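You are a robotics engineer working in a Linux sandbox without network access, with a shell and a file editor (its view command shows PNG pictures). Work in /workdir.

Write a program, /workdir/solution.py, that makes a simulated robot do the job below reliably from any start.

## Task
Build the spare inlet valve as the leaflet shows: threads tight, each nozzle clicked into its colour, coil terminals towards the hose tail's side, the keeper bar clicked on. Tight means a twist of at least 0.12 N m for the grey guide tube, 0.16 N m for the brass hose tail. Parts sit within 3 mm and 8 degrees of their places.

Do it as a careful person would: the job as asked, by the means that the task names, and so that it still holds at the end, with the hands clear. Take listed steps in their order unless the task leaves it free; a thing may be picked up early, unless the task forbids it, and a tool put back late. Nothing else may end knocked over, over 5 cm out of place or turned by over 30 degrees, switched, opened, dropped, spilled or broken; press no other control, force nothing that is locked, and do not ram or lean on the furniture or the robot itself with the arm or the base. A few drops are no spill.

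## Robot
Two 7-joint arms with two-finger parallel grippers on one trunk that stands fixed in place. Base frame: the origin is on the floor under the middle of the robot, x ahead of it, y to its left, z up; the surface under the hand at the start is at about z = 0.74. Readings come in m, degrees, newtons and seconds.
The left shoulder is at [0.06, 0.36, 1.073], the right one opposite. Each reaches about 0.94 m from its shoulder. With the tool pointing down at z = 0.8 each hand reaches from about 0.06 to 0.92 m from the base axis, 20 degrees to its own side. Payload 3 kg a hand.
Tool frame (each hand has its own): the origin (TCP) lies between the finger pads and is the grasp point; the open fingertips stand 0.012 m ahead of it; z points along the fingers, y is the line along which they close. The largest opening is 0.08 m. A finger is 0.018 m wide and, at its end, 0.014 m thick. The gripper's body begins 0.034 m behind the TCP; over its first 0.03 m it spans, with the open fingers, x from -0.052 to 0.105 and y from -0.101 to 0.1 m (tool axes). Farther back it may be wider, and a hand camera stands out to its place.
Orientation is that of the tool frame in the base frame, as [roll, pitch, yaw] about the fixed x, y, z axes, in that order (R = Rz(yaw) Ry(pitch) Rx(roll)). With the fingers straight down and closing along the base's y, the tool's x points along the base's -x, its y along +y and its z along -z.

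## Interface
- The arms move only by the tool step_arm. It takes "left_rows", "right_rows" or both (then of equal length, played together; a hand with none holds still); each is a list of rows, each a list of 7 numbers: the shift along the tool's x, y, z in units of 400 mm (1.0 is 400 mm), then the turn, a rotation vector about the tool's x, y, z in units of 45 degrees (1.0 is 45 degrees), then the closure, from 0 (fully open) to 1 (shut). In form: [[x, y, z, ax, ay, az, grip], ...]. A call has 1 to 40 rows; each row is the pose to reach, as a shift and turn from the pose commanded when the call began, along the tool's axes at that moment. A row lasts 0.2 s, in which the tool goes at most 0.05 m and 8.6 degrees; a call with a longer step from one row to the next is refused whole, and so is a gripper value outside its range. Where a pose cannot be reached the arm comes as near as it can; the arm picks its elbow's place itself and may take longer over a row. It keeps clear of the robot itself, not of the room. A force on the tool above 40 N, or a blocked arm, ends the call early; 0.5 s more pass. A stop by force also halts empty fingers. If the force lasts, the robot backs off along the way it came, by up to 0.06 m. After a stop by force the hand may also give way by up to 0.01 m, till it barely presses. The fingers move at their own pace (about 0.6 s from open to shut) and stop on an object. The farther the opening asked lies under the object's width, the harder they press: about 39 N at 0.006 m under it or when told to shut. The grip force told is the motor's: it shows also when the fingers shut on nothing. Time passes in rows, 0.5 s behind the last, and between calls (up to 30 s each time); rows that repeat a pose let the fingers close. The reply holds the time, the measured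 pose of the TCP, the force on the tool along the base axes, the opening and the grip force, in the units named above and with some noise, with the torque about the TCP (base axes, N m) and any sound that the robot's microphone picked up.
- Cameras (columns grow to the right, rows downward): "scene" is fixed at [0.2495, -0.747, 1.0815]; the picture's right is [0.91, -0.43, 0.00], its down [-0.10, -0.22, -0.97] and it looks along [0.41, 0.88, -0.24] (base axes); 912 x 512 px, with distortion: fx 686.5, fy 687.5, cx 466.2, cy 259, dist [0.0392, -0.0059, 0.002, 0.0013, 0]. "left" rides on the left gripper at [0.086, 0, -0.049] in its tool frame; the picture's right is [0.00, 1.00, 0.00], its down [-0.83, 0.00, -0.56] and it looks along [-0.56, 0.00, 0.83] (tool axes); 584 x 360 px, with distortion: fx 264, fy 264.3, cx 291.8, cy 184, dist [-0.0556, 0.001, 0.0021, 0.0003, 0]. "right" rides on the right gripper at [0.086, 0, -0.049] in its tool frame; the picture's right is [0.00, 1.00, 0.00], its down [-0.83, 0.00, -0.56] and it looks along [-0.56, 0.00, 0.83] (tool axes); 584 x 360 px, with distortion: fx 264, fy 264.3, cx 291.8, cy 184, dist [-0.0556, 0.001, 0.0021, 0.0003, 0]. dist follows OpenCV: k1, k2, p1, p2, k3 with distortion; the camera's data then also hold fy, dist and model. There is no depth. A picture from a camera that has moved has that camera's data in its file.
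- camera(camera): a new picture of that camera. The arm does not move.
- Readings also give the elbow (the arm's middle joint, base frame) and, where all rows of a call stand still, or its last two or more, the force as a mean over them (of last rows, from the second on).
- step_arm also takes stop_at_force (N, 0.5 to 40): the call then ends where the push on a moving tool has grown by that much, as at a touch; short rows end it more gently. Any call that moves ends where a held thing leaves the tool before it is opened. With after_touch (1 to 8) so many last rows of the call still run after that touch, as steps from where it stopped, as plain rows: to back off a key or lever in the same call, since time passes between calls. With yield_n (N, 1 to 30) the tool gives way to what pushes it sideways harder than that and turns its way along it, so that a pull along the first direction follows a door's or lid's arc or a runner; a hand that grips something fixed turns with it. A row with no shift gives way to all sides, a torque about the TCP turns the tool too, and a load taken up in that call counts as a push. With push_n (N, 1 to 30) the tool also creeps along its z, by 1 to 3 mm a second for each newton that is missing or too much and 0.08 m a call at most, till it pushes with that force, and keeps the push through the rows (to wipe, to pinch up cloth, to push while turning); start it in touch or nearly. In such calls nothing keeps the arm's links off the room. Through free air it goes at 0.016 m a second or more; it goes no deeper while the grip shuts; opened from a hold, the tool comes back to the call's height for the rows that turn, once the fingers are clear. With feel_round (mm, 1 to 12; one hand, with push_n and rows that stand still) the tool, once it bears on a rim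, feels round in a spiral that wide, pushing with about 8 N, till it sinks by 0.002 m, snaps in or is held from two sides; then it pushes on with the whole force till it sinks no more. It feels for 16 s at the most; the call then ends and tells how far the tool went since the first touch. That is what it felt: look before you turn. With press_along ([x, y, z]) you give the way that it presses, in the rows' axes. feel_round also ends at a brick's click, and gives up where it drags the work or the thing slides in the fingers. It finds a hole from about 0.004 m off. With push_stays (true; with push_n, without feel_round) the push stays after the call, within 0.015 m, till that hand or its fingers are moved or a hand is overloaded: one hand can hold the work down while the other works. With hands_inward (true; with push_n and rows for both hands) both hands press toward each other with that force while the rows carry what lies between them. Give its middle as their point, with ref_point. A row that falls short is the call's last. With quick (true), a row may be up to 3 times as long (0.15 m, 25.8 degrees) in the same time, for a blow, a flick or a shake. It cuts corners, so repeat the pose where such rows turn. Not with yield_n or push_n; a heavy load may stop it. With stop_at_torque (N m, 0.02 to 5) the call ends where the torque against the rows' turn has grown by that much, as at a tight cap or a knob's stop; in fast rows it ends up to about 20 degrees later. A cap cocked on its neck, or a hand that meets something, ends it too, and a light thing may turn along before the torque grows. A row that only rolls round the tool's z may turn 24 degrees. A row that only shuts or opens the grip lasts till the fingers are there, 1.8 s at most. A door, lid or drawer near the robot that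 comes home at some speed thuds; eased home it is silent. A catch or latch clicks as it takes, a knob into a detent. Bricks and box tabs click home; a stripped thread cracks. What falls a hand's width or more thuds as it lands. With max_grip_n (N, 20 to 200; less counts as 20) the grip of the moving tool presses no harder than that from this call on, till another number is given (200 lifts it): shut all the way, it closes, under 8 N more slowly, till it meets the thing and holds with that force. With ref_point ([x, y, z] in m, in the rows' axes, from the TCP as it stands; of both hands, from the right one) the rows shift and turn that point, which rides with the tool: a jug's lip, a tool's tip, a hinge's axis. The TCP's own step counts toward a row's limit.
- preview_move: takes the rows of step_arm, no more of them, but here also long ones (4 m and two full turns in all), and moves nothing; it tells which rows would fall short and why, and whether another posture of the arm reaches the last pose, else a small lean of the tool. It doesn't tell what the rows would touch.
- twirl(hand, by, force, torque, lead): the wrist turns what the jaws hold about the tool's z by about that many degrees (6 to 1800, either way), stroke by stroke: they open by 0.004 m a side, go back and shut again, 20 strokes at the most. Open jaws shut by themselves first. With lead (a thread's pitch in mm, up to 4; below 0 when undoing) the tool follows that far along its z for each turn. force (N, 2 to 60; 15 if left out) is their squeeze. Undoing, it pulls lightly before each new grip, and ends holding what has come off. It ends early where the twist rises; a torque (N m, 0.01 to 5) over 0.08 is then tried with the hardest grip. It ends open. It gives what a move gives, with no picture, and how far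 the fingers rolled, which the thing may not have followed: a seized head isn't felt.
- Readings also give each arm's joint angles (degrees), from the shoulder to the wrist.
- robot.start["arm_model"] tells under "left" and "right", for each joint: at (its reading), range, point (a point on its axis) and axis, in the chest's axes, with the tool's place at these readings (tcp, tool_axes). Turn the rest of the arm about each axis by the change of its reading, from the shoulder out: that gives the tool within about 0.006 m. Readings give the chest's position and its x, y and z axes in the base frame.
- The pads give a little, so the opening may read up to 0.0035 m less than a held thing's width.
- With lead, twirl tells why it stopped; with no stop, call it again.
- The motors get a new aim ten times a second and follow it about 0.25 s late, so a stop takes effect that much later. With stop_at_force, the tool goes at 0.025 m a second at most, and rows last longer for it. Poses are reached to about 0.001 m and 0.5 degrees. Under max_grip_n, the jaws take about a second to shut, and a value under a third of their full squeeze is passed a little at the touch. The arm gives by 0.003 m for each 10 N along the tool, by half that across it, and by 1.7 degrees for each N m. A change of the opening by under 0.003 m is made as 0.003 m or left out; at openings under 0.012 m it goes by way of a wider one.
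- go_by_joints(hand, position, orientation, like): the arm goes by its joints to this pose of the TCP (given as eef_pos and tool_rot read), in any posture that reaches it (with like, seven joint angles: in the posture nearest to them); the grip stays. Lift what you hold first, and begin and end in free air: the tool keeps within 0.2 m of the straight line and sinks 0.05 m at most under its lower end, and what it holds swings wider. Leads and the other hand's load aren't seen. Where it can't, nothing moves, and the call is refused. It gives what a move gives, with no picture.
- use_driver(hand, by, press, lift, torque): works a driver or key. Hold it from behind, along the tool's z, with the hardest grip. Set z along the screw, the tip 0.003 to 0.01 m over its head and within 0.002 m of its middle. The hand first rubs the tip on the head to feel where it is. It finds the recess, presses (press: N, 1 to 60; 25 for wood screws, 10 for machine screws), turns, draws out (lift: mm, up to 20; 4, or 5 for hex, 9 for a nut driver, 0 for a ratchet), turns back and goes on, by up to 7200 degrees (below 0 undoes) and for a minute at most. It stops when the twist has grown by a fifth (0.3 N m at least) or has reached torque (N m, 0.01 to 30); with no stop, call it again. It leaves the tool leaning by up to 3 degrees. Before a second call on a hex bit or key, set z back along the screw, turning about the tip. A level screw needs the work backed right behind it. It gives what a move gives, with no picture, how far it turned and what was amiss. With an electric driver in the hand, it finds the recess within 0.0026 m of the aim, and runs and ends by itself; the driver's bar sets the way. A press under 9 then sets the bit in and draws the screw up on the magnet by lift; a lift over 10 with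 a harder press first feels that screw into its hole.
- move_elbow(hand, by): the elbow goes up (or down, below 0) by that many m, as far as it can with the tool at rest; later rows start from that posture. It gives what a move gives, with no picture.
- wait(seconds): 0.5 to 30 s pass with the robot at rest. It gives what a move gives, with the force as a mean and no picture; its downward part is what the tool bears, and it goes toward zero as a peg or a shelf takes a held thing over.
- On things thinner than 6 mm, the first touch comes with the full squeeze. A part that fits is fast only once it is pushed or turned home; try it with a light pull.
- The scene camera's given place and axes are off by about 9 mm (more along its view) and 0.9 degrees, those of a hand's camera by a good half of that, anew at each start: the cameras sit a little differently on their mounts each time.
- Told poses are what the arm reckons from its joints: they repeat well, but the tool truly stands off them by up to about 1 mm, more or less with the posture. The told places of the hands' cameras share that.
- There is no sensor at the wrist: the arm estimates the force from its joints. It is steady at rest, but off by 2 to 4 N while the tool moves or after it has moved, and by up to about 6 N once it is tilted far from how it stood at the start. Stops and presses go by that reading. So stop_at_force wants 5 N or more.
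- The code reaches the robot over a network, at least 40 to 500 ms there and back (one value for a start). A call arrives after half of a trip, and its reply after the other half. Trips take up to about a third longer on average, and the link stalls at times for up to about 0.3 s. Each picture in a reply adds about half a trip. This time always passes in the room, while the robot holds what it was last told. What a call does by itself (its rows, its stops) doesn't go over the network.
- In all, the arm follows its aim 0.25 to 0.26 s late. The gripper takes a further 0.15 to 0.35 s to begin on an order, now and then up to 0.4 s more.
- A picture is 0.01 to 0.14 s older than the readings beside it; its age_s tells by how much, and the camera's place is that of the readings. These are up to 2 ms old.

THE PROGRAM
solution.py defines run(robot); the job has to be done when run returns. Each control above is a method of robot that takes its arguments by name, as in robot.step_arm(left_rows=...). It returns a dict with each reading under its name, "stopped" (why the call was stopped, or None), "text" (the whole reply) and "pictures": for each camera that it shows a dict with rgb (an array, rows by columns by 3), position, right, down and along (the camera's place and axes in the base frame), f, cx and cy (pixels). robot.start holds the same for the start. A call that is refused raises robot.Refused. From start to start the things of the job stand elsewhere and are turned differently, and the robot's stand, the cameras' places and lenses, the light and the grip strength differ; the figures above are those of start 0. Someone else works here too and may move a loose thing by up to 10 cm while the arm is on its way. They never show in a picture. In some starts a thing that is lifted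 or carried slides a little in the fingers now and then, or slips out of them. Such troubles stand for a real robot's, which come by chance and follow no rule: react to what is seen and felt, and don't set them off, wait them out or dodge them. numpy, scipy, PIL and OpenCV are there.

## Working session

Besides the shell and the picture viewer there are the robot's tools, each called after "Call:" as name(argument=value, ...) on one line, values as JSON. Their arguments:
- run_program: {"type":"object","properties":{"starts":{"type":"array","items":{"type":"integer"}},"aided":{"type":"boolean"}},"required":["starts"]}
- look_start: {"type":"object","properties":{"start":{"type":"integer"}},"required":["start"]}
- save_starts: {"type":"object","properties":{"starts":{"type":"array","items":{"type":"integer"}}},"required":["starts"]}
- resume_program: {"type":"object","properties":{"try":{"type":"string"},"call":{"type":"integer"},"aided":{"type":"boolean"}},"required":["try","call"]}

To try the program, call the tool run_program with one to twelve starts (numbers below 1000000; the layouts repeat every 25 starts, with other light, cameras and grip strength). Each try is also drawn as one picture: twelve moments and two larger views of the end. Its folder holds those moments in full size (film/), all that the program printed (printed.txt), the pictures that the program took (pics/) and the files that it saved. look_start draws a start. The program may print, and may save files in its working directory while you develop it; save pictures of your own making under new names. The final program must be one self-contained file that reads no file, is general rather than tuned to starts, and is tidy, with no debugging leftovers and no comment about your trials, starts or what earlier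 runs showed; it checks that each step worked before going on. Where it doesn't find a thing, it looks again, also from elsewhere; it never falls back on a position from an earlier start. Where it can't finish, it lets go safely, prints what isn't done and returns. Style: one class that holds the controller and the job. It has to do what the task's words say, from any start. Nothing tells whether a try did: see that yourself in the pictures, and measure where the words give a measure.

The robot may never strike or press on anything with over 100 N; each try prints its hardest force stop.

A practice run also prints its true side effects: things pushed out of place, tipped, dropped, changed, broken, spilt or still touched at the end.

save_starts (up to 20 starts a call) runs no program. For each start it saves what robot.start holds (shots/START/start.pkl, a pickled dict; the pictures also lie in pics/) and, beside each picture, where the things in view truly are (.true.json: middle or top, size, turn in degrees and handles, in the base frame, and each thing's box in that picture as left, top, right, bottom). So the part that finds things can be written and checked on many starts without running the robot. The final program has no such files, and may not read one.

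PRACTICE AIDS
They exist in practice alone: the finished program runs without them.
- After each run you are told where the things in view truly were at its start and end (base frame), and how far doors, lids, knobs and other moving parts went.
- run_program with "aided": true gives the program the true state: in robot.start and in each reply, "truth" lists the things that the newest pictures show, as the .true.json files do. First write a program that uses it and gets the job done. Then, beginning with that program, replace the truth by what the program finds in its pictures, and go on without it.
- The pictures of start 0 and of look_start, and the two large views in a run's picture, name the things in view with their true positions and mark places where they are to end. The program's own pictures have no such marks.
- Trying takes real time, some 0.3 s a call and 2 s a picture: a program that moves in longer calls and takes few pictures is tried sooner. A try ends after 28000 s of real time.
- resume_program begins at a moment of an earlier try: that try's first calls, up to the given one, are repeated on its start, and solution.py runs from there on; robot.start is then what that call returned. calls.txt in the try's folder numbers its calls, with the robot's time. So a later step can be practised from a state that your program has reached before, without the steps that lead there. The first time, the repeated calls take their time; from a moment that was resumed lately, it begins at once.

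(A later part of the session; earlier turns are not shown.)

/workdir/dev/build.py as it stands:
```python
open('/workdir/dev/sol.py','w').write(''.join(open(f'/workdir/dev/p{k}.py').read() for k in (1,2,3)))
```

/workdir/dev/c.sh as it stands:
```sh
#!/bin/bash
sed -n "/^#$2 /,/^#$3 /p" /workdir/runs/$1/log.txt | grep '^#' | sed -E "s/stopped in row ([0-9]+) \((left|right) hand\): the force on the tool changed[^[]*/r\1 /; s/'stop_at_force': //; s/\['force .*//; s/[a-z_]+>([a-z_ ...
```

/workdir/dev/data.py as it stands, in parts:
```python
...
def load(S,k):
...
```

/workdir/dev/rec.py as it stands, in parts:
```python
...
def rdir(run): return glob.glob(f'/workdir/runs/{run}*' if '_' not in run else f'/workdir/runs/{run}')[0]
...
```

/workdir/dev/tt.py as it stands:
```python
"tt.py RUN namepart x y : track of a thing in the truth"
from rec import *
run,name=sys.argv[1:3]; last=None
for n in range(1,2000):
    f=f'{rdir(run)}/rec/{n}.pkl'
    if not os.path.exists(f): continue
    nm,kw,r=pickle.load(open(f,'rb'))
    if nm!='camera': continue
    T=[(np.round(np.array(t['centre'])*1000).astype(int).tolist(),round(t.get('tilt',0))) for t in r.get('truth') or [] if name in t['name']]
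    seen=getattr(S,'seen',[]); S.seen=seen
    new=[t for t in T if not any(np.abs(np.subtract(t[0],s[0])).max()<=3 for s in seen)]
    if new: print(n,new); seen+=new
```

```bash
cd /workdir/dev && cat > t_x.py <<'E'
from rec import *
for run in ('016_start8','017_start8'):
    t=0; print(run)
    for n in range(1,75):
        nm,kw,r=pickle.load(open(f'{rdir(run)}/rec/{n}.pkl','rb')); t=r.get('t',t)
        if r.get('heard'): print(n,t,'heard',r['heard'])
        if nm=='camera':
            T=[x for x in r['truth'] if 'tube' in x['name'] and x['centre'][0]<.56]
            if T: print(n,t,[(np.round(np.array(x['centre'])*1000,1).tolist(),x.get('tilt'),x.get('yaw')) for x in T])
E
python3 t_x.py; grep -n "thud" ../runs/017_start8/log.txt | cut -c1-200; ./c.sh 017_start8 24 38 110
```

```text
016_start8
2 2.1 [([500.0, 360.0, 764.0], 105, 89.0)]
3 2.1 [([500.0, 360.0, 764.0], 105, 89.0)]
5 4.8 [([500.0, 360.0, 764.0], 105, 89.0)]
6 4.8 [([500.0, 360.0, 764.0], 105, 89.0)]
8 8.9 [([500.0, 360.0, 764.0], 105, 89.0)]
9 8.9 [([500.0, 360.0, 764.0], 105, 89.0)]
11 11.9 [([500.0, 360.0, 764.0], 105, 89.0)]
12 11.9 [([500.0, 360.0, 764.0], 105, 89.0)]
15 19.9 [([500.0, 360.0, 764.0], 105, 89.0)]
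17 23.7 [([500.0, 360.0, 764.0], 105, 89.0)]
19 27.1 [([500.0, 360.0, 764.0], 105, 89.0)]
22 37.0 [([500.0, 360.0, 764.0], 105, 89.0)]
24 41.0 [([500.0, 360.0, 764.0], 105, 89.0)]
26 44.4 [([500.0, 360.0, 764.0], 105, 89.0)]
28 75.2 [([500.0, 360.0, 764.0], 105, 89.0)]
30 79.2 [([500.0, 360.0, 764.0], 105, 89.0)]
35 90.0 [([500.0, 360.0, 764.0], 105, 89.0)]
37 95.2 heard thud
38 96.7 heard thud
40 100.0 [([469.0, 699.0, 13.0], 105, 22.0)]
42 104.0 [([469.0, 699.0, 13.0], 105, 22.0)]
44 107.4 [([469.0, 699.0, 13.0], 105, 22.0)]
46 112.8 [([469.0, 699.0, 13.0], 105, 22.0)]
48 116.6 [([469.0, 699.0, 13.0], 105, 22.0)]
53 130.8 [([469.0, 699.0, 13.0], 105, 22.0)]
017_start8
2 2.2 [([500.0, 360.0, 764.0], 105, 89.0)]
3 2.2 [([500.0, 360.0, 764.0], 105, 89.0)]
5 4.9 [([500.0, 360.0, 764.0], 105, 89.0)]
6 4.9 [([500.0, 360.0, 764.0], 105, 89.0)]
8 8.9 [([500.0, 360.0, 764.0], 105, 89.0)]
9 8.9 [([500.0, 360.0, 764.0], 105, 89.0)]
11 12.0 [([500.0, 360.0, 764.0], 105, 89.0)]
12 12.0 [([500.0, 360.0, 764.0], 105, 89.0)]
15 20.1 [([500.0, 360.0, 764.0], 105, 89.0)]
17 23.9 [([500.0, 360.0, 764.0], 105, 89.0)]
19 27.3 [([500.0, 360.0, 764.0], 105, 89.0)]
22 37.3 [([500.0, 360.0, 764.0], 105, 89.0)]
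24 41.1 [([500.0, 360.0, 764.0], 105, 89.0)]
26 44.5 [([500.0, 360.0, 764.0], 105, 89.0)]
28 79.6 [([500.0, 360.0, 764.0], 105, 89.0)]
30 83.6 [([500.0, 360.0, 764.0], 105, 89.0)]
35 98.7 heard thud
36 100.3 heard thud
38 103.6 [([295.0, 681.0, 13.0], 105, -67.0)]
40 107.6 [([295.0, 681.0, 13.0], 105, -67.0)]
42 111.0 [([295.0, 681.0, 13.0], 105, -67.0)]
44 116.5 [([295.0, 681.0, 13.0], 105, -67.0)]
46 120.3 [([295.0, 681.0, 13.0], 105, -67.0)]
71:#35 t99 enter>touch>feel L[16] 710.2,109.7,802.7 F0,-1,0 Tz0.06 w6.6/36 {'stop_at_force': 6} STOP stopped in row 16 (left hand): the force on the tool changed by as much as was asked; the commanded
73:#36 t100 seat_held>let_go>grip L[1] 710.2,109.7,802.7 F0,-1,0 Tz0.05 w14.8/0 ['heard: thud']
#24 tour>look cam left
#25 t44 travel>follow L[12] 632.8,89.0,879.9 F1,0,1 Tz0.03 w80.0/0
#26 tour>look cam left
#27 t80 travel>follow L[18] 645.0,295.9,826.0 F-1,2,-0 Tz0.05 w31.6/0
#28 inspect>look cam left
#29 t84 travel>follow L[15] 645.1,295.8,820.9 F-0,1,1 Tz0.14 w31.6/0
#30 inspect>look cam left
#31 t86 move>follow L[2] 645.1,295.8,809.4 F-1,-0,0 Tz0.02 w17.5/0
#32 t88 reach_for>feel L[8] 644.5,295.3,780.6 F1,0,0 Tz0.13 w17.5/0 {8}
#33 t89 close_on>grip L[1] 644.5,295.3,780.7 F1,0,0 Tz0.13 w6.6/36
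#34 t95 travel>follow L[23] 709.4,109.8,827.3 F0,1,2 Tz0.20 w6.6/36
#35 t99 touch>feel L[16] 710.2,109.7,802.7 F0,-1,0 Tz0.06 w6.6/36 {6} STOP r16 ['heard: thud']
#36 t100 let_go>grip L[1] 710.2,109.7,802.7 F0,-1,0 Tz0.05 w14.8/0 ['heard: thud']
#37 t104 travel>follow L[13] 631.9,109.9,880.1 F-1,-1,1 Tz0.11 w80.0/0
#38 tour>look cam left
```

```bash
cd /workdir && f() { sed -n "/^#$2 /,/^#$3 /p" /workdir/runs/$1/log.txt | grep -E 'enter|touch|click|caught' | grep '^#' | grep -v ' cam ' | sed -E 's/^#([0-9]+) t[0-9]+ [a-z_>]*>([a-z_]+) [LR]\[[0-9]+\] ([^ ]*) F([^ ]*) Tz[^ ]* w([^ /]*)[^S]*(STOP)?.*/\2 \3 F\4 w\5 \6/' | cut -c1-60 | tr '\n' '|'; echo; echo; }; f 017_start9 405 450; grep -n "caught" runs/017_start26/log.txt | grep -v cam | tail -32 | sed -E 's/^[0-9]+:#([0-9]+) t[0-9]+ [a-z_>]* [LR]\[[0-9]+\] ([^ ]*) F([^ ]*) Tz[^ ]* w([^ /]*)[^S]*(STOP stopped in row [0-9]+)?.*/\1 \2 F\3 \5/' | sed -n '1,12p;25,32p' | tr '\n' '|'; cd dev; python3 tt.py 017_start9 'yellow' | tail -5; python3 tt.py 016_start9 'green' | tail -3
```

```text
feel 668.6,-13.6,806.7 F-1,-3,-1 w12.8 STOP|enter 670.6,-14.7,802.2 F-1,1,0 w12.8 STOP|feel 670.6,-14.6,802.2 F-1,1,0 w12.8 STOP|click 670.6,-14.6,802.2 F-2,1,3 w12.8 |click 670.6,-14.6,802.2 F-3,2,6 w12.8 |click 670.6,-14.7,802.2 F-4,2,8 w12.8 |click 670.6,-14.7,802.2 F-6,4,12 w12.8 |click 670.7,-14.7,802.2 F-7,4,14 w12.8 |click 670.7,-14.7,802.1 F-8,5,18 w12.8 |click 670.9,-14.7,802.0 F-9,5,19 w12.8 |click 671.0,-14.7,801.9 F-7,5,22 w12.8 |click 671.1,-14.7,801.8 F-8,6,24 w12.8 |click 671.4,-14.7,801.5 F-7,5,25 w12.8 |click 671.5,-14.7,801.1 F-5,5,26 w12.8 |click 671.4,-14.6,800.6 F-6,6,29 w12.8 |click 671.4,-14.6,800.4 F-5,7,31 w12.8 |click 671.4,-14.6,800.3 F-2,1,4 w12.8 |feel 671.7,-14.5,803.5 F2,-1,-5 w12.8 |feel 671.5,-15.2,802.2 F0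,2,-1 w12.8 |

341 757.9,-65.5,827.4 F0,1,1 |440:caught 6.2 0.0|437 758.0,-117.6,834.2 F-0,0,0 |439 758.3,-117.7,828.1 F2,-0,2 |571:caught 5.9 0.0|504 719.3,37.8,802.0 F1,-2,0 |506 718.6,38.2,797.3 F-1,-0,1 |652:caught 4.7 4.0|591 719.2,-117.0,802.5 F2,2,-3 |593 718.6,-117.5,798.1 F-1,1,-1 |774:caught 4.4 3.5|641 718.2,-13.2,798.0 F2,0,1 |744 758.2,-66.1,820.7 F1,2,1 |965:caught 6.1 0.5|756 758.1,-118.1,825.7 F0,1,1 |758 758.0,-118.4,820.4 F0,1,0 |984:caught 5.4 0.0|816 757.5,-39.5,831.6 F2,-3,-5 |818 757.5,-39.4,831.5 F-2,-0,2 |1070:caught 0.1 0.0|2 [([530, -334, 747], 90)]
419 [([768, 29, 828], 59)]
446 [([670, -14, 790], 10)]
558 [([608, -243, 814], 45)]
568 [([666, -65, 809], 1)]
592 [([667, -66, 788], 1)]
```

```bash
cd /workdir; wc -l dev/p1.py dev/p2.py dev/p3.py; cat dev/cfg.json; cat dev/p1.py
```

```text
  790 dev/p1.py
  205 dev/p2.py
  760 dev/p3.py
 1755 total
{"mishaps":6,"pulls":[26,28]}
"""Builds the spare inlet valve with two arms and their hand cameras.

Lengths are in millimetres, angles in degrees, and poses are 4 x 4 matrices in the base frame.
A part's own frame has its origin under its foot and z along its axis as it sits in the valve.
The valve's frame has its origin on the mat under the middle of the seats and x towards the inlet.
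"""
import contextlib
import itertools
from collections import Counter
from types import SimpleNamespace as Record

import cv2
import numpy as np
from numpy.linalg import inv, norm
from scipy.optimize import least_squares
from scipy.spatial import KDTree
from scipy.spatial.transform import Rotation

DBG=0
X, Y, Z = np.eye(3)
SIDE = {"left": 1, "right": -1}
OTHER = {"left": "right", "right": "left"}


# ---------------------------------------------------------------- poses

def shift(x=0.0, y=0.0, z=0.0):
    pose = np.eye(4)
    pose[:3, 3] = x, y, z
    return pose


def turn(axis, degrees=1.0):
    pose = np.eye(4)
    pose[:3, :3] = cv2.Rodrigues(np.radians(degrees) * np.asarray(axis, float))[0]
    return pose


def carry(pose, points):
    return np.asarray(points) @ pose[:3, :3].T + pose[:3, 3]


def nudged(pose, step):
    """The pose after a shift (step[:3]) and a turn about its origin (step[3:]), in outer axes."""
    result = turn(step[3:]) @ pose
    result[:3, 3] = pose[:3, 3] + step[:3]
    return result


def offset(start, end):
    """The step that nudges start to end."""
    spin = Rotation.from_matrix(end[:3, :3] @ start[:3, :3].T).as_rotvec(degrees=True)
    return np.r_[end[:3, 3] - start[:3, 3], spin]


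def unit(vectors):
    return vectors / (norm(vectors, axis=-1, keepdims=True) + 1e-12)


def bearing(vector):
    return np.degrees(np.arctan2(vector[1], vector[0]))


def angle(a, b):
    return np.degrees(np.arctan2(norm(np.cross(a, b)), np.dot(a, b)))


def wrapped(degrees):
    return (degrees + 180) % 360 - 180


DOWN = turn(Y, 180)


# ---------------------------------------------------------------- shapes

RED, BRICK, ORANGE, YELLOW, GREEN, BLUE, GREY, STEEL, PALE, MAT, DARK = (1 << bit for bit in range(11))
WARM = RED | BRICK | ORANGE | YELLOW
HUES = WARM | GREEN | BLUE
RING = np.array([[np.cos(a), np.sin(a), 0] for a in np.linspace(0, 2 * np.pi, 24, endpoint=False)])


def block(xs, ys, zs, colour=0):
    low, high = np.sort([xs, ys, zs]).T.astype(float)
    corners = np.array(list(itertools.product(xs, ys, zs)), float)
    return Record(low=low, high=high, radius=0, corners=corners, colour=colour)


def cylinder(radius, zs, colour=0, at=(0, 0), bore=0, floor=-np.inf):
    solid = block((at[0] - radius, at[0] + radius), (at[1] - radius, at[1] + radius), zs, colour)
    solid.radius, solid.at, solid.bore, solid.floor = radius, np.array(at, float), bore, floor
    solid.corners = np.vstack([radius * RING + [*at, z] for z in zs])
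    return solid


ROW = (78, 26, -26, -78)
PORT_X, INLET_X = -40, 52
BODY = [block((-15.6, 15.6), (-92.3, 92.3), (0.8, 21.2)),
        cylinder(14.5, (0, 20.7), at=(INLET_X, 0)),
        cylinder(12.9, (20.7, 35.1), at=(INLET_X, 0), bore=10.1, floor=21.6)] + [
    solid for y in ROW for solid in (
        cylinder(13.8, (22.5, 35.2), at=(0, y), bore=10.4, floor=27.8),
        cylinder(2.8, (27.8, 27.9), at=(0, y)),
        cylinder(7.6, (0, 12.5), at=(PORT_X, y)),
        cylinder(8.7, (12.5, 22.2), HUES, at=(PORT_X, y)),
        cylinder(6.3, (22.2, 34), at=(PORT_X, y), bore=4.3, floor=22))]
BOARD = block((-165.5, 105.5), (-310.5, 310.5), (-11, 0))
TABLE_EDGE = -212
MAT_MIDDLE, MAT_HALF = np.array([-30, 0]), np.array([131, 306.3])
FIXTURES = ([block((-28, 28), (side * 88, side * 110), (0, 12), WARM) for side in (1, -1)]
            + [block((-135, -95), (side * 48, side * 56), (0, 8), WARM) for side in (1, -1)]
            + [block((-135, 40), (-277, -253), (0, 15), WARM)])


def skin_of(shape, pitch=3):
    """Points spread over a shape's surface."""
    points = []
    for solid in shape:
        xs, ys, zs = (np.linspace(low, high, int((high - low) / pitch) + 2)
                      for low, high in zip(solid.low, solid.high))
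        if solid.radius:
            points += [radius * RING[::1 + (radius < 7)] + [*solid.at, z] for z in zs
                       for radius in (np.arange(solid.radius, 0, -5) if z in zs[[0, -1]] else [solid.radius])]
        else:
            grid = np.stack(np.meshgrid(xs, ys, zs), -1).reshape(-1, 3)
            points.append(grid[((grid == solid.low) | (grid == solid.high)).any(1)])
    return np.vstack(points)


def kind_of(name, colour, middle, shape, top, foot=(), turns=range(0, 360, 15)):
    """A kind of part.

    It is sought by a colour whose middle lies at a height on its axis. It is gripped at the top height to be
    fitted, and at one of the foot heights to be handed over. The turns about its axis leave it as it was.
    """
    skin = skin_of(shape, 2)
    return Record(name=name, colour=colour, middle=middle, shape=shape, top=top, foot=foot, turns=turns,
                  skin=skin, size=norm(skin - middle * Z, axis=1).max(), length=skin[:, 2].max())


STRAINER = kind_of("strainer", ORANGE, 13,
                   [cylinder(9.8, (0, 8.5)), cylinder(9.8, (8.5, 12), ORANGE), cylinder(4, (12, 28), ORANGE)],
                   top=28, foot=(3, 0))
TAIL = kind_of("hose tail", YELLOW, 13,
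               [cylinder(16.5, (0, 16), YELLOW), cylinder(7.6, (16, 40), YELLOW, bore=5.4)],
               top=33, foot=(7, 3))
PLUNGER = kind_of("plunger", BRICK, 2, [cylinder(9.8, (0, 4.5), BRICK), cylinder(4, (4.5, 27), STEEL)],
                  top=25, foot=(0, -2.5, 2.5))
TUBE = kind_of("guide tube", GREY, 15, [cylinder(17.4, (0, 15), GREY), cylinder(6, (15, 56), GREY)],
               top=47, foot=(7, 2, -2, 14))
NOZZLES = [kind_of(name + " nozzle", colour, 12,
                   [cylinder(3.7, (0, 8.5), colour), cylinder(7.1, (8.5, 19.2), colour),
                    cylinder(6.4, (19.2, 20), colour, bore=2.7, floor=9)],
                   top=20, foot=(-3, -5))
           for name, colour in (("red", RED), ("yellow", YELLOW), ("green", GREEN), ("blue", BLUE))]
COIL = kind_of("coil", BLUE, 14.5,
               [cylinder(16.4, (0, 29), BLUE, bore=6.8), block((14, 21.8), (-8.7, 8.7), (7.5, 20.5), BLUE),
                block((21.8, 30), (4.3, 5.5), (11, 17), YELLOW), block((21.8, 30), (-5.5, -4.3), (11, 17), YELLOW),
                block((-11.8, -11.7), (-11.5, 11.5), (7.6, 19.8), PALE)],
               top=28, foot=(2, -4), turns=[0])
BAR = kind_of("keeper bar", GREY, 4,
              [block((-11, 11), (-92, 92), (0, 8.5), GREY)] + [cylinder(7.4, (8.5, 8.6), GREY, at=(0, y)) for y in ROW],
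              top=9, turns=[0, 180])
KINDS = [BAR, COIL, TUBE, TAIL, STRAINER, PLUNGER, *NOZZLES]


def pads(opening):
    return [block((-9, 9), (side * opening / 2, side * (opening / 2 + 9)), (-5, 9.4)) for side in (1, -1)]


def fingers(opening):
    return [block((-half, half), (side * opening / 2, side * (opening / 2 + thick)), zs) for side in (1, -1)
            for half, thick, zs in ((9.2, 14, (-2, 12.2)), (10, 19, (-14, -2)), (10.5, 27, (-40, -14)))]


def outline(shape, eye):
    """Points on the edges of a shape as seen from the eye, and the way each edge runs there."""
    points, ways = [], []
    for solid in shape:
        size = solid.high - solid.low
        if solid.radius:
            rims = [(solid.radius, solid.low[2]), (solid.radius, solid.high[2])]
            if solid.bore:
                rims.append((solid.bore, solid.high[2]))
                if solid.floor < solid.low[2]:
                    rims.append((solid.bore, solid.low[2]))
            for radius, z in rims:
                points.append(radius * RING + [*solid.at, z])
                ways.append(np.cross(Z, RING))
            towards = eye[:2] - solid.at
            spread = np.degrees(np.arccos(min(solid.radius / norm(towards), 1)))
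            lines = [(turn(Z, bearing(towards) + side * spread)[:3, 0] * solid.radius
                      + [*solid.at, solid.low[2]], 2) for side in (1, -1)]
        else:
            lines = [(corner, k) for corner in solid.corners for k in range(3) if corner[k] == solid.low[k]]
        for start, k in lines:
            count = int(np.clip(size[k] / 2, 0, 16))
            way = np.eye(3)[k]
            points.append(start + np.outer((np.arange(count) + 1) / (count + 1), way * size[k]))
            ways.append(np.tile(way, (count, 1)))
    return np.vstack(points), np.vstack(ways)


def screened(shape, eye, points, slack=0.15):
    """Which of the points the shape hides from the eye."""
    sight = points - eye + 1e-9

    def between(k, low, high):
        a, b = (low - eye[k]) / sight[:, k], (high - eye[k]) / sight[:, k]
        return np.minimum(a, b), np.maximum(a, b)

    def within(radius, at):
        start = eye[:2] - at
        a, b = (sight[:, :2] ** 2).sum(1), sight[:, :2] @ start
        root = np.sqrt(np.maximum(b * b - a * (start @ start - radius ** 2), 0))
        return (-b - root) / a, (-b + root) / a

    def common(*spans):
        return np.max([span[0] for span in spans], 0), np.min([span[1] for span in spans], 0)

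    hidden = np.zeros(len(points), bool)
    for solid in shape:
        if solid.radius:
            spans = [within(solid.radius - slack, solid.at), between(2, solid.low[2], solid.high[2] - slack)]
        else:
            spans = [between(k, solid.low[k] + slack, solid.high[k] - slack) for k in range(3)]
        enter, leave = np.clip(common(*spans), 0, 1)
        hit = leave > enter + 1e-5
        if solid.radius and solid.bore:
            hollow = common(within(solid.bore + slack, solid.at),
                            between(2, solid.floor - slack, solid.high[2] + 1))
            hit &= (hollow[0] > enter) | (hollow[1] < leave)
        hidden |= hit
    return hidden


# ---------------------------------------------------------------- pictures

def camera_pose(picture):
    pose = shift(*1000 * np.asarray(picture["position"]))
    axes = np.transpose([picture["right"], picture["down"], picture["along"]])
    pose[:3, :3] = Rotation.from_matrix(axes).as_matrix()
    return pose


def straightened(picture):
    """The picture without its distortion, and its camera matrix."""
    lens = np.array([[picture["f"], 0, picture["cx"]], [0, picture["fy"], picture["cy"]], [0, 0, 1]])
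    maps = cv2.initUndistortRectifyMap(lens, np.asarray(picture["dist"]), None, lens,
                                       picture["rgb"].shape[1::-1], cv2.CV_32FC1)
    rgb = np.asarray(picture["rgb"], np.float32)
    return cv2.remap(rgb, *maps, cv2.INTER_CUBIC, borderMode=cv2.BORDER_REPLICATE), lens


def table_colour(rgb):
    pixels = rgb[:250].reshape(-1, 3)
    low, high = np.percentile(pixels.sum(1), (85, 98))
    return pixels[(pixels.sum(1) >= low) & (pixels.sum(1) <= high)].mean(0)


def colour_bits(rgb, white):
    """For each pixel, one bit for every colour that it may have."""
    smooth = np.maximum(cv2.GaussianBlur(rgb, (0, 0), 0.7) / np.float32(white), 0)
    red, green, blue = np.log(smooth + 0.04).transpose(2, 0, 1)
    warm, cool, light = red - green, blue - green, smooth.max(2)
    hue, depth = np.degrees(np.arctan2(cool, warm)), np.hypot(warm, cool)
    tint = light - smooth.min(2)
    inner = (tint > 0.36 * cv2.dilate(tint, np.ones((5, 5)))) | (depth > 0.6)
    tests = {colour: inner & (hue > low) & (hue < high) & (depth > least) for colour, low, high, least in (
        (RED, -8, 20, 0.2), (BRICK, -30, -3, 0.16), (ORANGE, -68, -26, 0.42),
        (YELLOW, -105, -64, 0.2), (GREEN, -160, -120, 0.22), (BLUE, 92, 145, 0.2))}
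    near_blue = cv2.dilate(np.uint8(tests[BLUE] & (depth > 0.3)), np.ones((5, 5))) > 0
    tests[RED] |= tests[BRICK] & (cv2.dilate(np.uint8(tests[RED] & (depth > 0.7)), np.ones((7, 7))) > 0)
    tests[GREY] = ((cool > np.interp(light, (0.2, 0.3, 0.6), (-0.04, 0, 0.042))) & (warm > -0.11) & (depth < 0.22)
                   & ~near_blue)
    tests[STEEL] = (abs(cool) < 0.08) & (abs(warm) < 0.09) & (light < 0.55)
    tests[PALE] = (depth < 0.14) & (warm > -0.1) & (light > 0.3)
    tests[MAT] = (warm < -0.11) & (warm > -0.45) & (cool < 0.06) & (cool > -0.25) & (light < 0.6)
    tests[DARK] = smooth[..., 0] < 0.5 * cv2.dilate(smooth[..., 0], np.ones((31, 31)))
    return sum(test * np.uint16(colour) for colour, test in tests.items())


def eye_of(view):
    return view.tool @ view.mount


def projection(view):
    return view.lens @ inv(eye_of(view))[:3]


def project(view, points):
    matrix = projection(view)
    image = np.asarray(points) @ matrix[:, :3].T + matrix[:, 3]
    return image[..., :2] / np.maximum(image[..., 2:], 5)


def on_plane(view, pixels, height):
    """Where the sight lines through the pixels meet a level plane."""
    eye = eye_of(view)
    sight = np.c_[pixels, np.ones(len(pixels))] @ (eye[:3, :3] @ inv(view.lens)).T
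    return eye[:3, 3] + sight * (height - eye[2, 3]) / np.minimum(sight[:, 2:], -0.05)


def paint(canvas, view, shape, pose, value, grow=0):
    for solid in shape:
        hull = cv2.convexHull(np.int32(np.round(project(view, carry(pose, solid.corners)))))
        cv2.fillConvexPoly(canvas, hull, value)
        if grow:
            cv2.polylines(canvas, [hull], True, value, 2 * grow)


def open_pixels(view, things=(), grow=2):
    """The pixels that show neither the fingers nor any of the things."""
    clear = np.ones(view.rgb.shape[:2], np.uint8)
    for shape, pose in [(fingers(view.opening), view.tool), *things]:
        paint(clear, view, shape, pose, 0, grow)
    return clear


def edge_offsets(view, pixels, normals, reach):
    """How far along each normal the nearest clear edge lies, and how clear it is."""
    steps = np.arange(-reach - 1, reach + 1.01, 0.25)
    profile = 0
    for aside in (-0.7, 0, 0.7):
        spots = (pixels + aside * normals[:, ::-1] * [1, -1])[:, None] + steps[:, None] * normals[:, None]
        profile = profile + cv2.remap(view.smooth, np.float32(spots), None, cv2.INTER_CUBIC) / 3
    slope, steps = norm(profile[:, 4:] - profile[:, :-4], axis=2), steps[3:-3]
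    before, here, after = slope[:, :-2], slope[:, 1:-1], slope[:, 2:]
    merit = ((here >= before) & (here > after)) * here * np.exp(-0.8 * (steps / reach) ** 2)
    best = np.arange(len(pixels)), merit.argmax(1)
    bend = np.minimum(before[best] - 2 * here[best] + after[best], -1e-6)
    found = steps[best[1]] + np.clip(0.125 * (before[best] - after[best]) / bend, -0.25, 0.25)
    return found, (merit[best] > 0) * np.clip((here[best] - 3) / 10, 0, 1)


def in_sight(view, points, screens):
    """Which of the points are in the picture and hidden by none of the screens."""
    eye, pixels = eye_of(view)[:3, 3], project(view, points)
    keep = ((pixels > 6) & (pixels < np.subtract(view.rgb.shape[1::-1], 7))).all(1)
    for screen, at in screens:
        keep[keep] = ~screened(screen, carry(inv(at), eye), carry(inv(at), points[keep]))
< truncated lines 348-518 >
...t32(canvas[..., None] == colours), cv2.TM_CCORR)
            scores[n] += cv2.remap(matches, np.float32(slides + rim)[None], None, cv2.INTER_LINEAR)[0]
            main = (canvas == kind.colour) & (seen[rim:-rim, rim:-rim] > 0)
            areas[n] += np.count_nonzero(bits[rim:-rim, rim:-rim][main] & kind.colour), main.sum()
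    return scores * cell ** 2, areas[:, 0] / np.maximum(areas[:, 1], 60 / cell ** 2)


def share_covered(kind, pose, windows):
    """The area by which the pictures bear a part's colours out, and which share of the part that is."""
    scores, shares = cover(kind, [pose], windows, kind.size / 60)
    return scores[0, 0], shares[0]


def attitudes(kind):
    """The ways in which a part may stand, lean or lie."""
    if kind is BAR:
        return [turn(Z, yaw) for yaw in range(-90, 90, 6)]
    tilts, spins = ((0, 25, 90), range(0, 360, 45)) if kind is COIL else ((0, 25, 75, 90, 105, 120, 180), [0])
    return [turn(Z, yaw) @ turn(Y, tilt) @ turn(Z, spin) for tilt in tilts
            for yaw in (range(0, 360, 30 if kind is not COIL else 45) if tilt % 180 else [0]) for spin in spins]


def headroom(points, board):
    """How far the lowest of the points stands above the ground."""
    return (points[:, 2] - ground_at(board, points)).min()


def footing(kind, pose, board):
    """From 1 for a part that rests on the ground to 0 for one far above or below it."""
    if carry(inv(board), middle_of(kind, pose))[0] < TABLE_EDGE:
        return 0
    gap = headroom(carry(pose, kind.skin), board)
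    return 0.8 + 0.2 / (1 + (gap / 3) ** 2) if gap > 0 else 1 / (1 + (gap / 8) ** 2)


def search_pose(kind, spot, windows, board):
    """The few poses near a spot in which a part's shape best covers its colours in the pictures."""
    down = shift(z=-kind.middle)

    def best_of(poses, cells, reach, count):
        cell = kind.size / cells
        steps = np.linspace(-reach, reach, 2 * min(int(reach / cell), 12) + 1)
        moves = np.array(list(itertools.product(steps, steps, steps[abs(steps) < 14])))
        scores = cover(kind, np.array(poses) @ down, windows, cell, moves)[0]
        poses = [shift(*moves[row.argmax()]) @ pose for pose, row in zip(poses, scores)]
        merits = [row.max() * footing(kind, pose @ down, board) for pose, row in zip(poses, scores)]
        return [poses[k] for k in np.argsort(merits)[::-1][:count]]

    found = []
    for pose in best_of([shift(*spot) @ attitude for attitude in attitudes(kind)], 18,
                        kind.size * (1 if kind is BAR else 0.5), 3):
        for degrees, cells in ((14, 24), (7, 32)):
            axes = [Z / 3] if kind is BAR else pose[:3, :3].T[:2 + (kind is COIL)]
            tips = itertools.product((0, -degrees, degrees), repeat=len(axes))
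            pose, = best_of([nudged(pose, np.r_[0, 0, 0, np.dot(tip, axes)]) for tip in tips],
                            cells, kind.size * degrees / 70, 1)
        found.append(pose @ down)
    return found


def locate(kind, pose, views, things, slips, doubt, tool):
    """Finds a held part, starting from some slides along the tool's x and z and some swings between the pads.

    Returns the pose and the share of the part that its colours bear out.
    """
    windows = [window(view, things, middle_of(kind, pose), kind.colour) for view in views]
    sights, pivot, best = sights_of(views, things), tool @ shift(z=6), Record(merit=-np.inf)
    for x, z, swing in sorted(itertools.product(*slips), key=norm):
        start = pivot @ shift(x, 0, z) @ turn(Y, swing) @ inv(pivot) @ pose
        if best.merit < 0 or share_covered(kind, start, windows)[1] > 0.7 * best.share:
            fit, support = refine(kind.shape, start, sights, doubt, (3, 2.5, 2, 1.5, 1.5, 1.5), pivot)
            share = share_covered(kind, fit, windows)[1]
            slip = offset(pivot, fit @ inv(pose) @ pivot)
            merit = (0.2 + support - 0.004 * norm(slip)) * share
            if DBG>1: print('   ', x, z, swing, offset(inv(tool) @ pose, inv(tool) @ fit)[[0, 2, 4]], round(share, 2), round(support, 2), round(merit, 3))
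            if merit > best.merit:
                best = Record(merit=merit, pose=fit, share=share, support=support)
    if DBG: locate.support = best.support
    return best.pose, best.share


LEVELS = np.array([-5, 2, 8, 15, 25, 35, 45])
CELLS = np.stack(np.meshgrid(LEVELS, np.arange(-480, 480, 2), np.arange(-230, 300, 2), indexing="ij")[::-1], -1,
                 dtype=np.float32)


def colour_cloud(views, things, board, colour):
    """Which cells over the table most pictures show in a colour that none of the things explains."""
    seen, found = np.zeros((2, *CELLS.shape[:3]), np.uint8)
    rows, columns = np.float32(np.indices(CELLS.shape[1:3]))
    for view in views:
        shown = np.uint8(view.bits & colour > 0) & open_pixels(view, mimics(things, colour))
        marked = open_pixels(view, things) + 2 * shown
        for k, corner in enumerate(CELLS[:, 0, 0]):
            matrix = projection(view) @ board @ np.c_[[2, 0, 0, 0], [0, 2, 0, 0], [*corner, 1]]
            layer = cv2.warpPerspective(marked, matrix, rows.shape[::-1], flags=cv2.WARP_INVERSE_MAP)
            a, b, c = np.float32(matrix[2])
            layer *= abs(a * columns + b * rows + c - 215) < 215
            seen[k] += layer > 0
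            found[k] += layer > 1
    return (found >= 2) & (found >= 0.66 * seen)


def ground_at(board, points):
    """The height of the mat or the table under each point."""
    spots = carry(inv(board), points)[..., :2]
    on_board = ((spots >= BOARD.low[:2]) & (spots <= BOARD.high[:2])).all(-1)
    return board[2, 3] + np.where(on_board, 0, BOARD.low[2])


def middle_of(kind, pose):
    return carry(pose, kind.middle * Z)


def tilt_of(pose):
    return angle(pose[:3, 2], Z)


def best_windows(views, things, point, colour, count=4):
    """The nearest views that have the point in plain sight, each with its clear pixels."""
    chosen = []
    for view in sorted(views, key=lambda view: norm(eye_of(view)[:3, 3] - point)):
        column, row = np.int32(project(view, point))
        if 8 < column < view.rgb.shape[1] - 8 and 8 < row < view.rgb.shape[0] - 8 and len(chosen) < count:
            clear = window(view, things, point, colour)[1]
            if clear[row - 6:row + 7, column - 6:column + 7].mean() > 0.5:
                chosen.append((view, clear))
    return chosen


def settle(kind, pose, windows, things, board):
    """Fits a rough pose to the edges, and sets it on the ground if it is near that."""
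    sights = sights_of([view for view, _ in windows], things)
    pose, support = refine(kind.shape, pose, sights, [2, 2, 2, 8, 8, 8], (3, 2.5, 2, 1.5, 1.5, 1.5))
    if kind is COIL and tilt_of(pose) > 120:
        pose = pose @ COIL_OVER
    height = ground_at(board, pose[:3, 3]) if kind is not BAR else pose[2, 3]
    height = min((height, board[2, 3]), key=lambda level: abs(level - pose[2, 3]))
    if tilt_of(pose) < 18 and abs(height - pose[2, 3]) < 4.5:
        standing = shift(*middle_of(kind, pose)[:2], height) @ turn(Z, bearing(pose[:3, 0]))
        standing = refine(kind.shape, standing, sights, [2, 2, 0.1, 1e-3, 1e-3, 8], (3, 2.5, 2, 1.5, 1.5, 1.5))
        if tilt_of(pose) < 8 or standing[1] > 0.85 * support:
            return standing
    gap = headroom(carry(pose, kind.skin), board)
    return (shift(z=-gap) @ pose if -2.5 < gap < 1.5 else pose), support


def identify(kinds, spot, windows, things, board, guesses=()):
    """The part that best explains the pictures of a spot, or None."""
    best = None
    for kind in kinds if len(windows) > 1 else []:
        rough = search_pose(kind, spot, windows, board) + list(guesses)
        if kind is PLUNGER:
            rough.append(rough[0] @ shift(z=kind.shape[0].high[2]) @ turn(X, 180))
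        for pose in rough:
            if share_covered(kind, pose, windows)[1] > 0.45:
                pose, support = settle(kind, pose, windows, things, board)
                area, share = share_covered(kind, pose, windows)
                merit = area * (0.2 + support) * footing(kind, pose, board)
                if DBG>1: print('    ',kind.name,round(area),round(share,2),round(support,2),round(footing(kind,pose,board),2),round(tilt_of(pose)),round(bearing(pose[:,2])))
                if share > 0.6 and support > 0.2 and merit > (best.merit if best else 0):
                    best = Record(kind=kind, pose=pose, seat=None, moves=0, merit=merit, share=share, support=support)
    return best


def find_parts(views, things, board):
    """The parts on the table, other than the known things."""
    things, parts = list(things), []
    for colour in dict.fromkeys(kind.colour for kind in KINDS):
        cloud, blanks = colour_cloud(views, things, board, colour), 0
        while blanks < 6:
            mass = cv2.GaussianBlur(np.float32(cloud.sum(0)), (0, 0), 3)
            peak = np.unravel_index(mass.argmax(), mass.shape)
            if mass[peak] < 0.12:
                break
            near = norm(CELLS[0, ..., :2] - CELLS[0][peak][:2], axis=-1) < 14
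            spot = carry(board, CELLS[cloud & near].mean(0))
            part = identify([kind for kind in KINDS if kind.colour == colour], spot,
                            best_windows(views, things, spot, colour), things, board)
            if DBG: print(colour, mass[peak].round(2), spot.round(), part and (part.kind.name, "%.2f %.2f"%(part.share,part.support)))
            cloud &= ~near
            if part and not any(distance(other.kind.shape, carry(inv(other.pose), middle_of(part.kind, part.pose))) < 0
                                for other in parts):
                parts.append(part)
                things.append((part.kind.shape, part.pose))
                cloud &= colour_cloud(views, things, board, colour)
            else:
                blanks += 1
    return parts


def distance(shape, points):
    """How far each point lies outside a shape."""
    gaps = []
    for solid in shape:
        beyond = np.maximum(solid.low - points, points - solid.high)
        if solid.radius:
            beyond = np.stack([norm(points[..., :2] - solid.at, axis=-1) - solid.radius, beyond[..., 2]], -1)
        gaps.append(norm(np.maximum(beyond, 0), axis=-1) + np.minimum(beyond.max(-1), 0))
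    return np.min(gaps, 0)


COIL_OVER = shift(z=29) @ turn(X, 180)
LEAFLET = [block((0, 6), (-216, 216), (0, 310), HUES | GREY)]
LEAFLET_LEAN = 30
LEAFLET_DARK = [(-54, 41), (-72, 41), (-102, 41), (-132, 41), (-152, 41), (-102, 71),
                (141, 76), (128, 79), (116, 66), (102, 72), (90, 58), (76, 65), (63, 50)]
LEAFLET_LIGHT = [(-35, 41), (-172, 41), (-70, 64), (-135, 64), (-72, 20), (-102, 20), (-132, 20),
                 (166, 72), (38, 52), (70, 80), (130, 22), (105, 88), (20, 40)]


def find_leaflet(views, board):
    """The leaflet's pose behind the mat, from the two dark drawings along its foot, or None."""
    marks = np.array([(0, y, z) for y, z in LEAFLET_DARK + LEAFLET_LIGHT])
    wanted = np.float32([1] * len(LEAFLET_DARK) + [-1] * len(LEAFLET_LIGHT))
    feet = np.array([(x, y, BOARD.low[2]) for x in range(120, 250, 4) for y in range(-180, 180, 5)])
    darkness = [cv2.GaussianBlur(np.float32(view.bits & DARK > 0), (0, 0), 2) * open_pixels(view) for view in views]
    best, found = 6, None
    for yaw in range(-18, 19, 2):
        attitude = turn(Z, yaw) @ turn(Y, LEAFLET_LEAN)
        points = carry(board, feet[:, None] + carry(attitude, marks))
        scores = sum(cv2.remap(dark, np.float32(project(view, points)), None, cv2.INTER_NEAREST) @ wanted
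                     for view, dark in zip(views, darkness))
        if scores.max() > best:
            best, found = scores.max(), board @ shift(*feet[scores.argmax()]) @ attitude
    if DBG: print('leaflet', best)
    return found


def port_nozzles(views, body):
    """The kinds of nozzle in the order of the ports, from the colours of the ports' collars."""
    collars, sights = [solid for solid in BODY if solid.colour], sights_of(views, [(BODY, body)])
    votes = np.array([[share_shown([collar], body, kind.colour, sights) for kind in NOZZLES] for collar in collars])
    if DBG: print(votes.diagonal(), np.sort(votes)[:, -2])
    return [NOZZLES[k] for k in max(itertools.permutations(range(4)), key=lambda order: votes[range(4), order].sum())]


def share_shown(shape, pose, colour, sights):
    """The share of a shape's visible points that some (view, screens) pairs show in a colour."""
    points, hits = carry(pose, skin_of([solid for solid in shape if solid.colour & colour], 2)), []
    for view, screens in sights:
        columns, rows = np.int32(np.round(project(view, points[in_sight(view, points, [(shape, pose), *screens])]))).T
        hits += list(view.bits[rows, columns] & colour > 0)
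    return sum(hits) / max(len(hits), 1)


def rise_of(points, before, after):
    """How far the points have risen from one view to the next."""
    def colours(view, spots):
        return cv2.remap(view.smooth, np.float32(project(view, spots))[None], None, cv2.INTER_LINEAR)

    return min(np.arange(0, 7, 0.5),
               key=lambda rise: abs(colours(after, points + rise * Z) - colours(before, points)).mean())


def hidden_share(part, things, eye):
    """The share of a part that the things hide from the eye."""
    points = carry(part.pose, part.kind.skin[::7])
    return np.any([screened(shape, carry(inv(pose), eye), carry(inv(pose), points)) for shape, pose in things], 0).mean()


def label_vote(view, pose):
    """How much better a coil's label reads the right way up than upside down, or 0 if it doesn't show."""
    if angle(carry(inv(pose), eye_of(view)[:3, 3])[:2] @ np.eye(2, 3), -X) > 45:
        return 0
    ink = np.zeros((44, 72), np.float32)
    for word, left, right, top in (("230", 9, 42, 2), ("V", 48, 63, 2), ("50", 9, 31, 25), ("Hz", 37, 62, 25)):
        glyphs = cv2.putText(np.zeros((80, 200), np.uint8), word, (5, 60), cv2.FONT_HERSHEY_SIMPLEX, 2, 255, 7)
        x, y, width, height = cv2.boundingRect(glyphs)
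        ink[top:top + 15, left:right] = cv2.resize(glyphs[y:y + height, x:x + width], (right - left, 15),
                                                   interpolation=cv2.INTER_AREA)
    label = (16.5 * np.array([turn(Z, degrees)[:3, 0] for degrees in np.linspace(135, 225, 104)])
             + np.linspace(22, 7.5, 58)[:, None, None] * Z)
    light = cv2.remap(view.rgb, np.float32(project(view, carry(pose, label))), None, cv2.INTER_CUBIC).sum(2)
    light = np.log(np.maximum(light, np.percentile(light[8:-8, 20:-20], 2)).clip(0) + 10)
    light, text = (cv2.GaussianBlur(image, (0, 0), blur) - cv2.GaussianBlur(image, (0, 0), 6)
                   for image, blur in ((light, 0.5), (-ink, 1.8)))
    upright, over = (cv2.matchTemplate(light, way, cv2.TM_CCOEFF_NORMED).max() for way in (text, cv2.flip(text, -1)))
    return upright - over if max(upright, over) > 0.5 else 0
```

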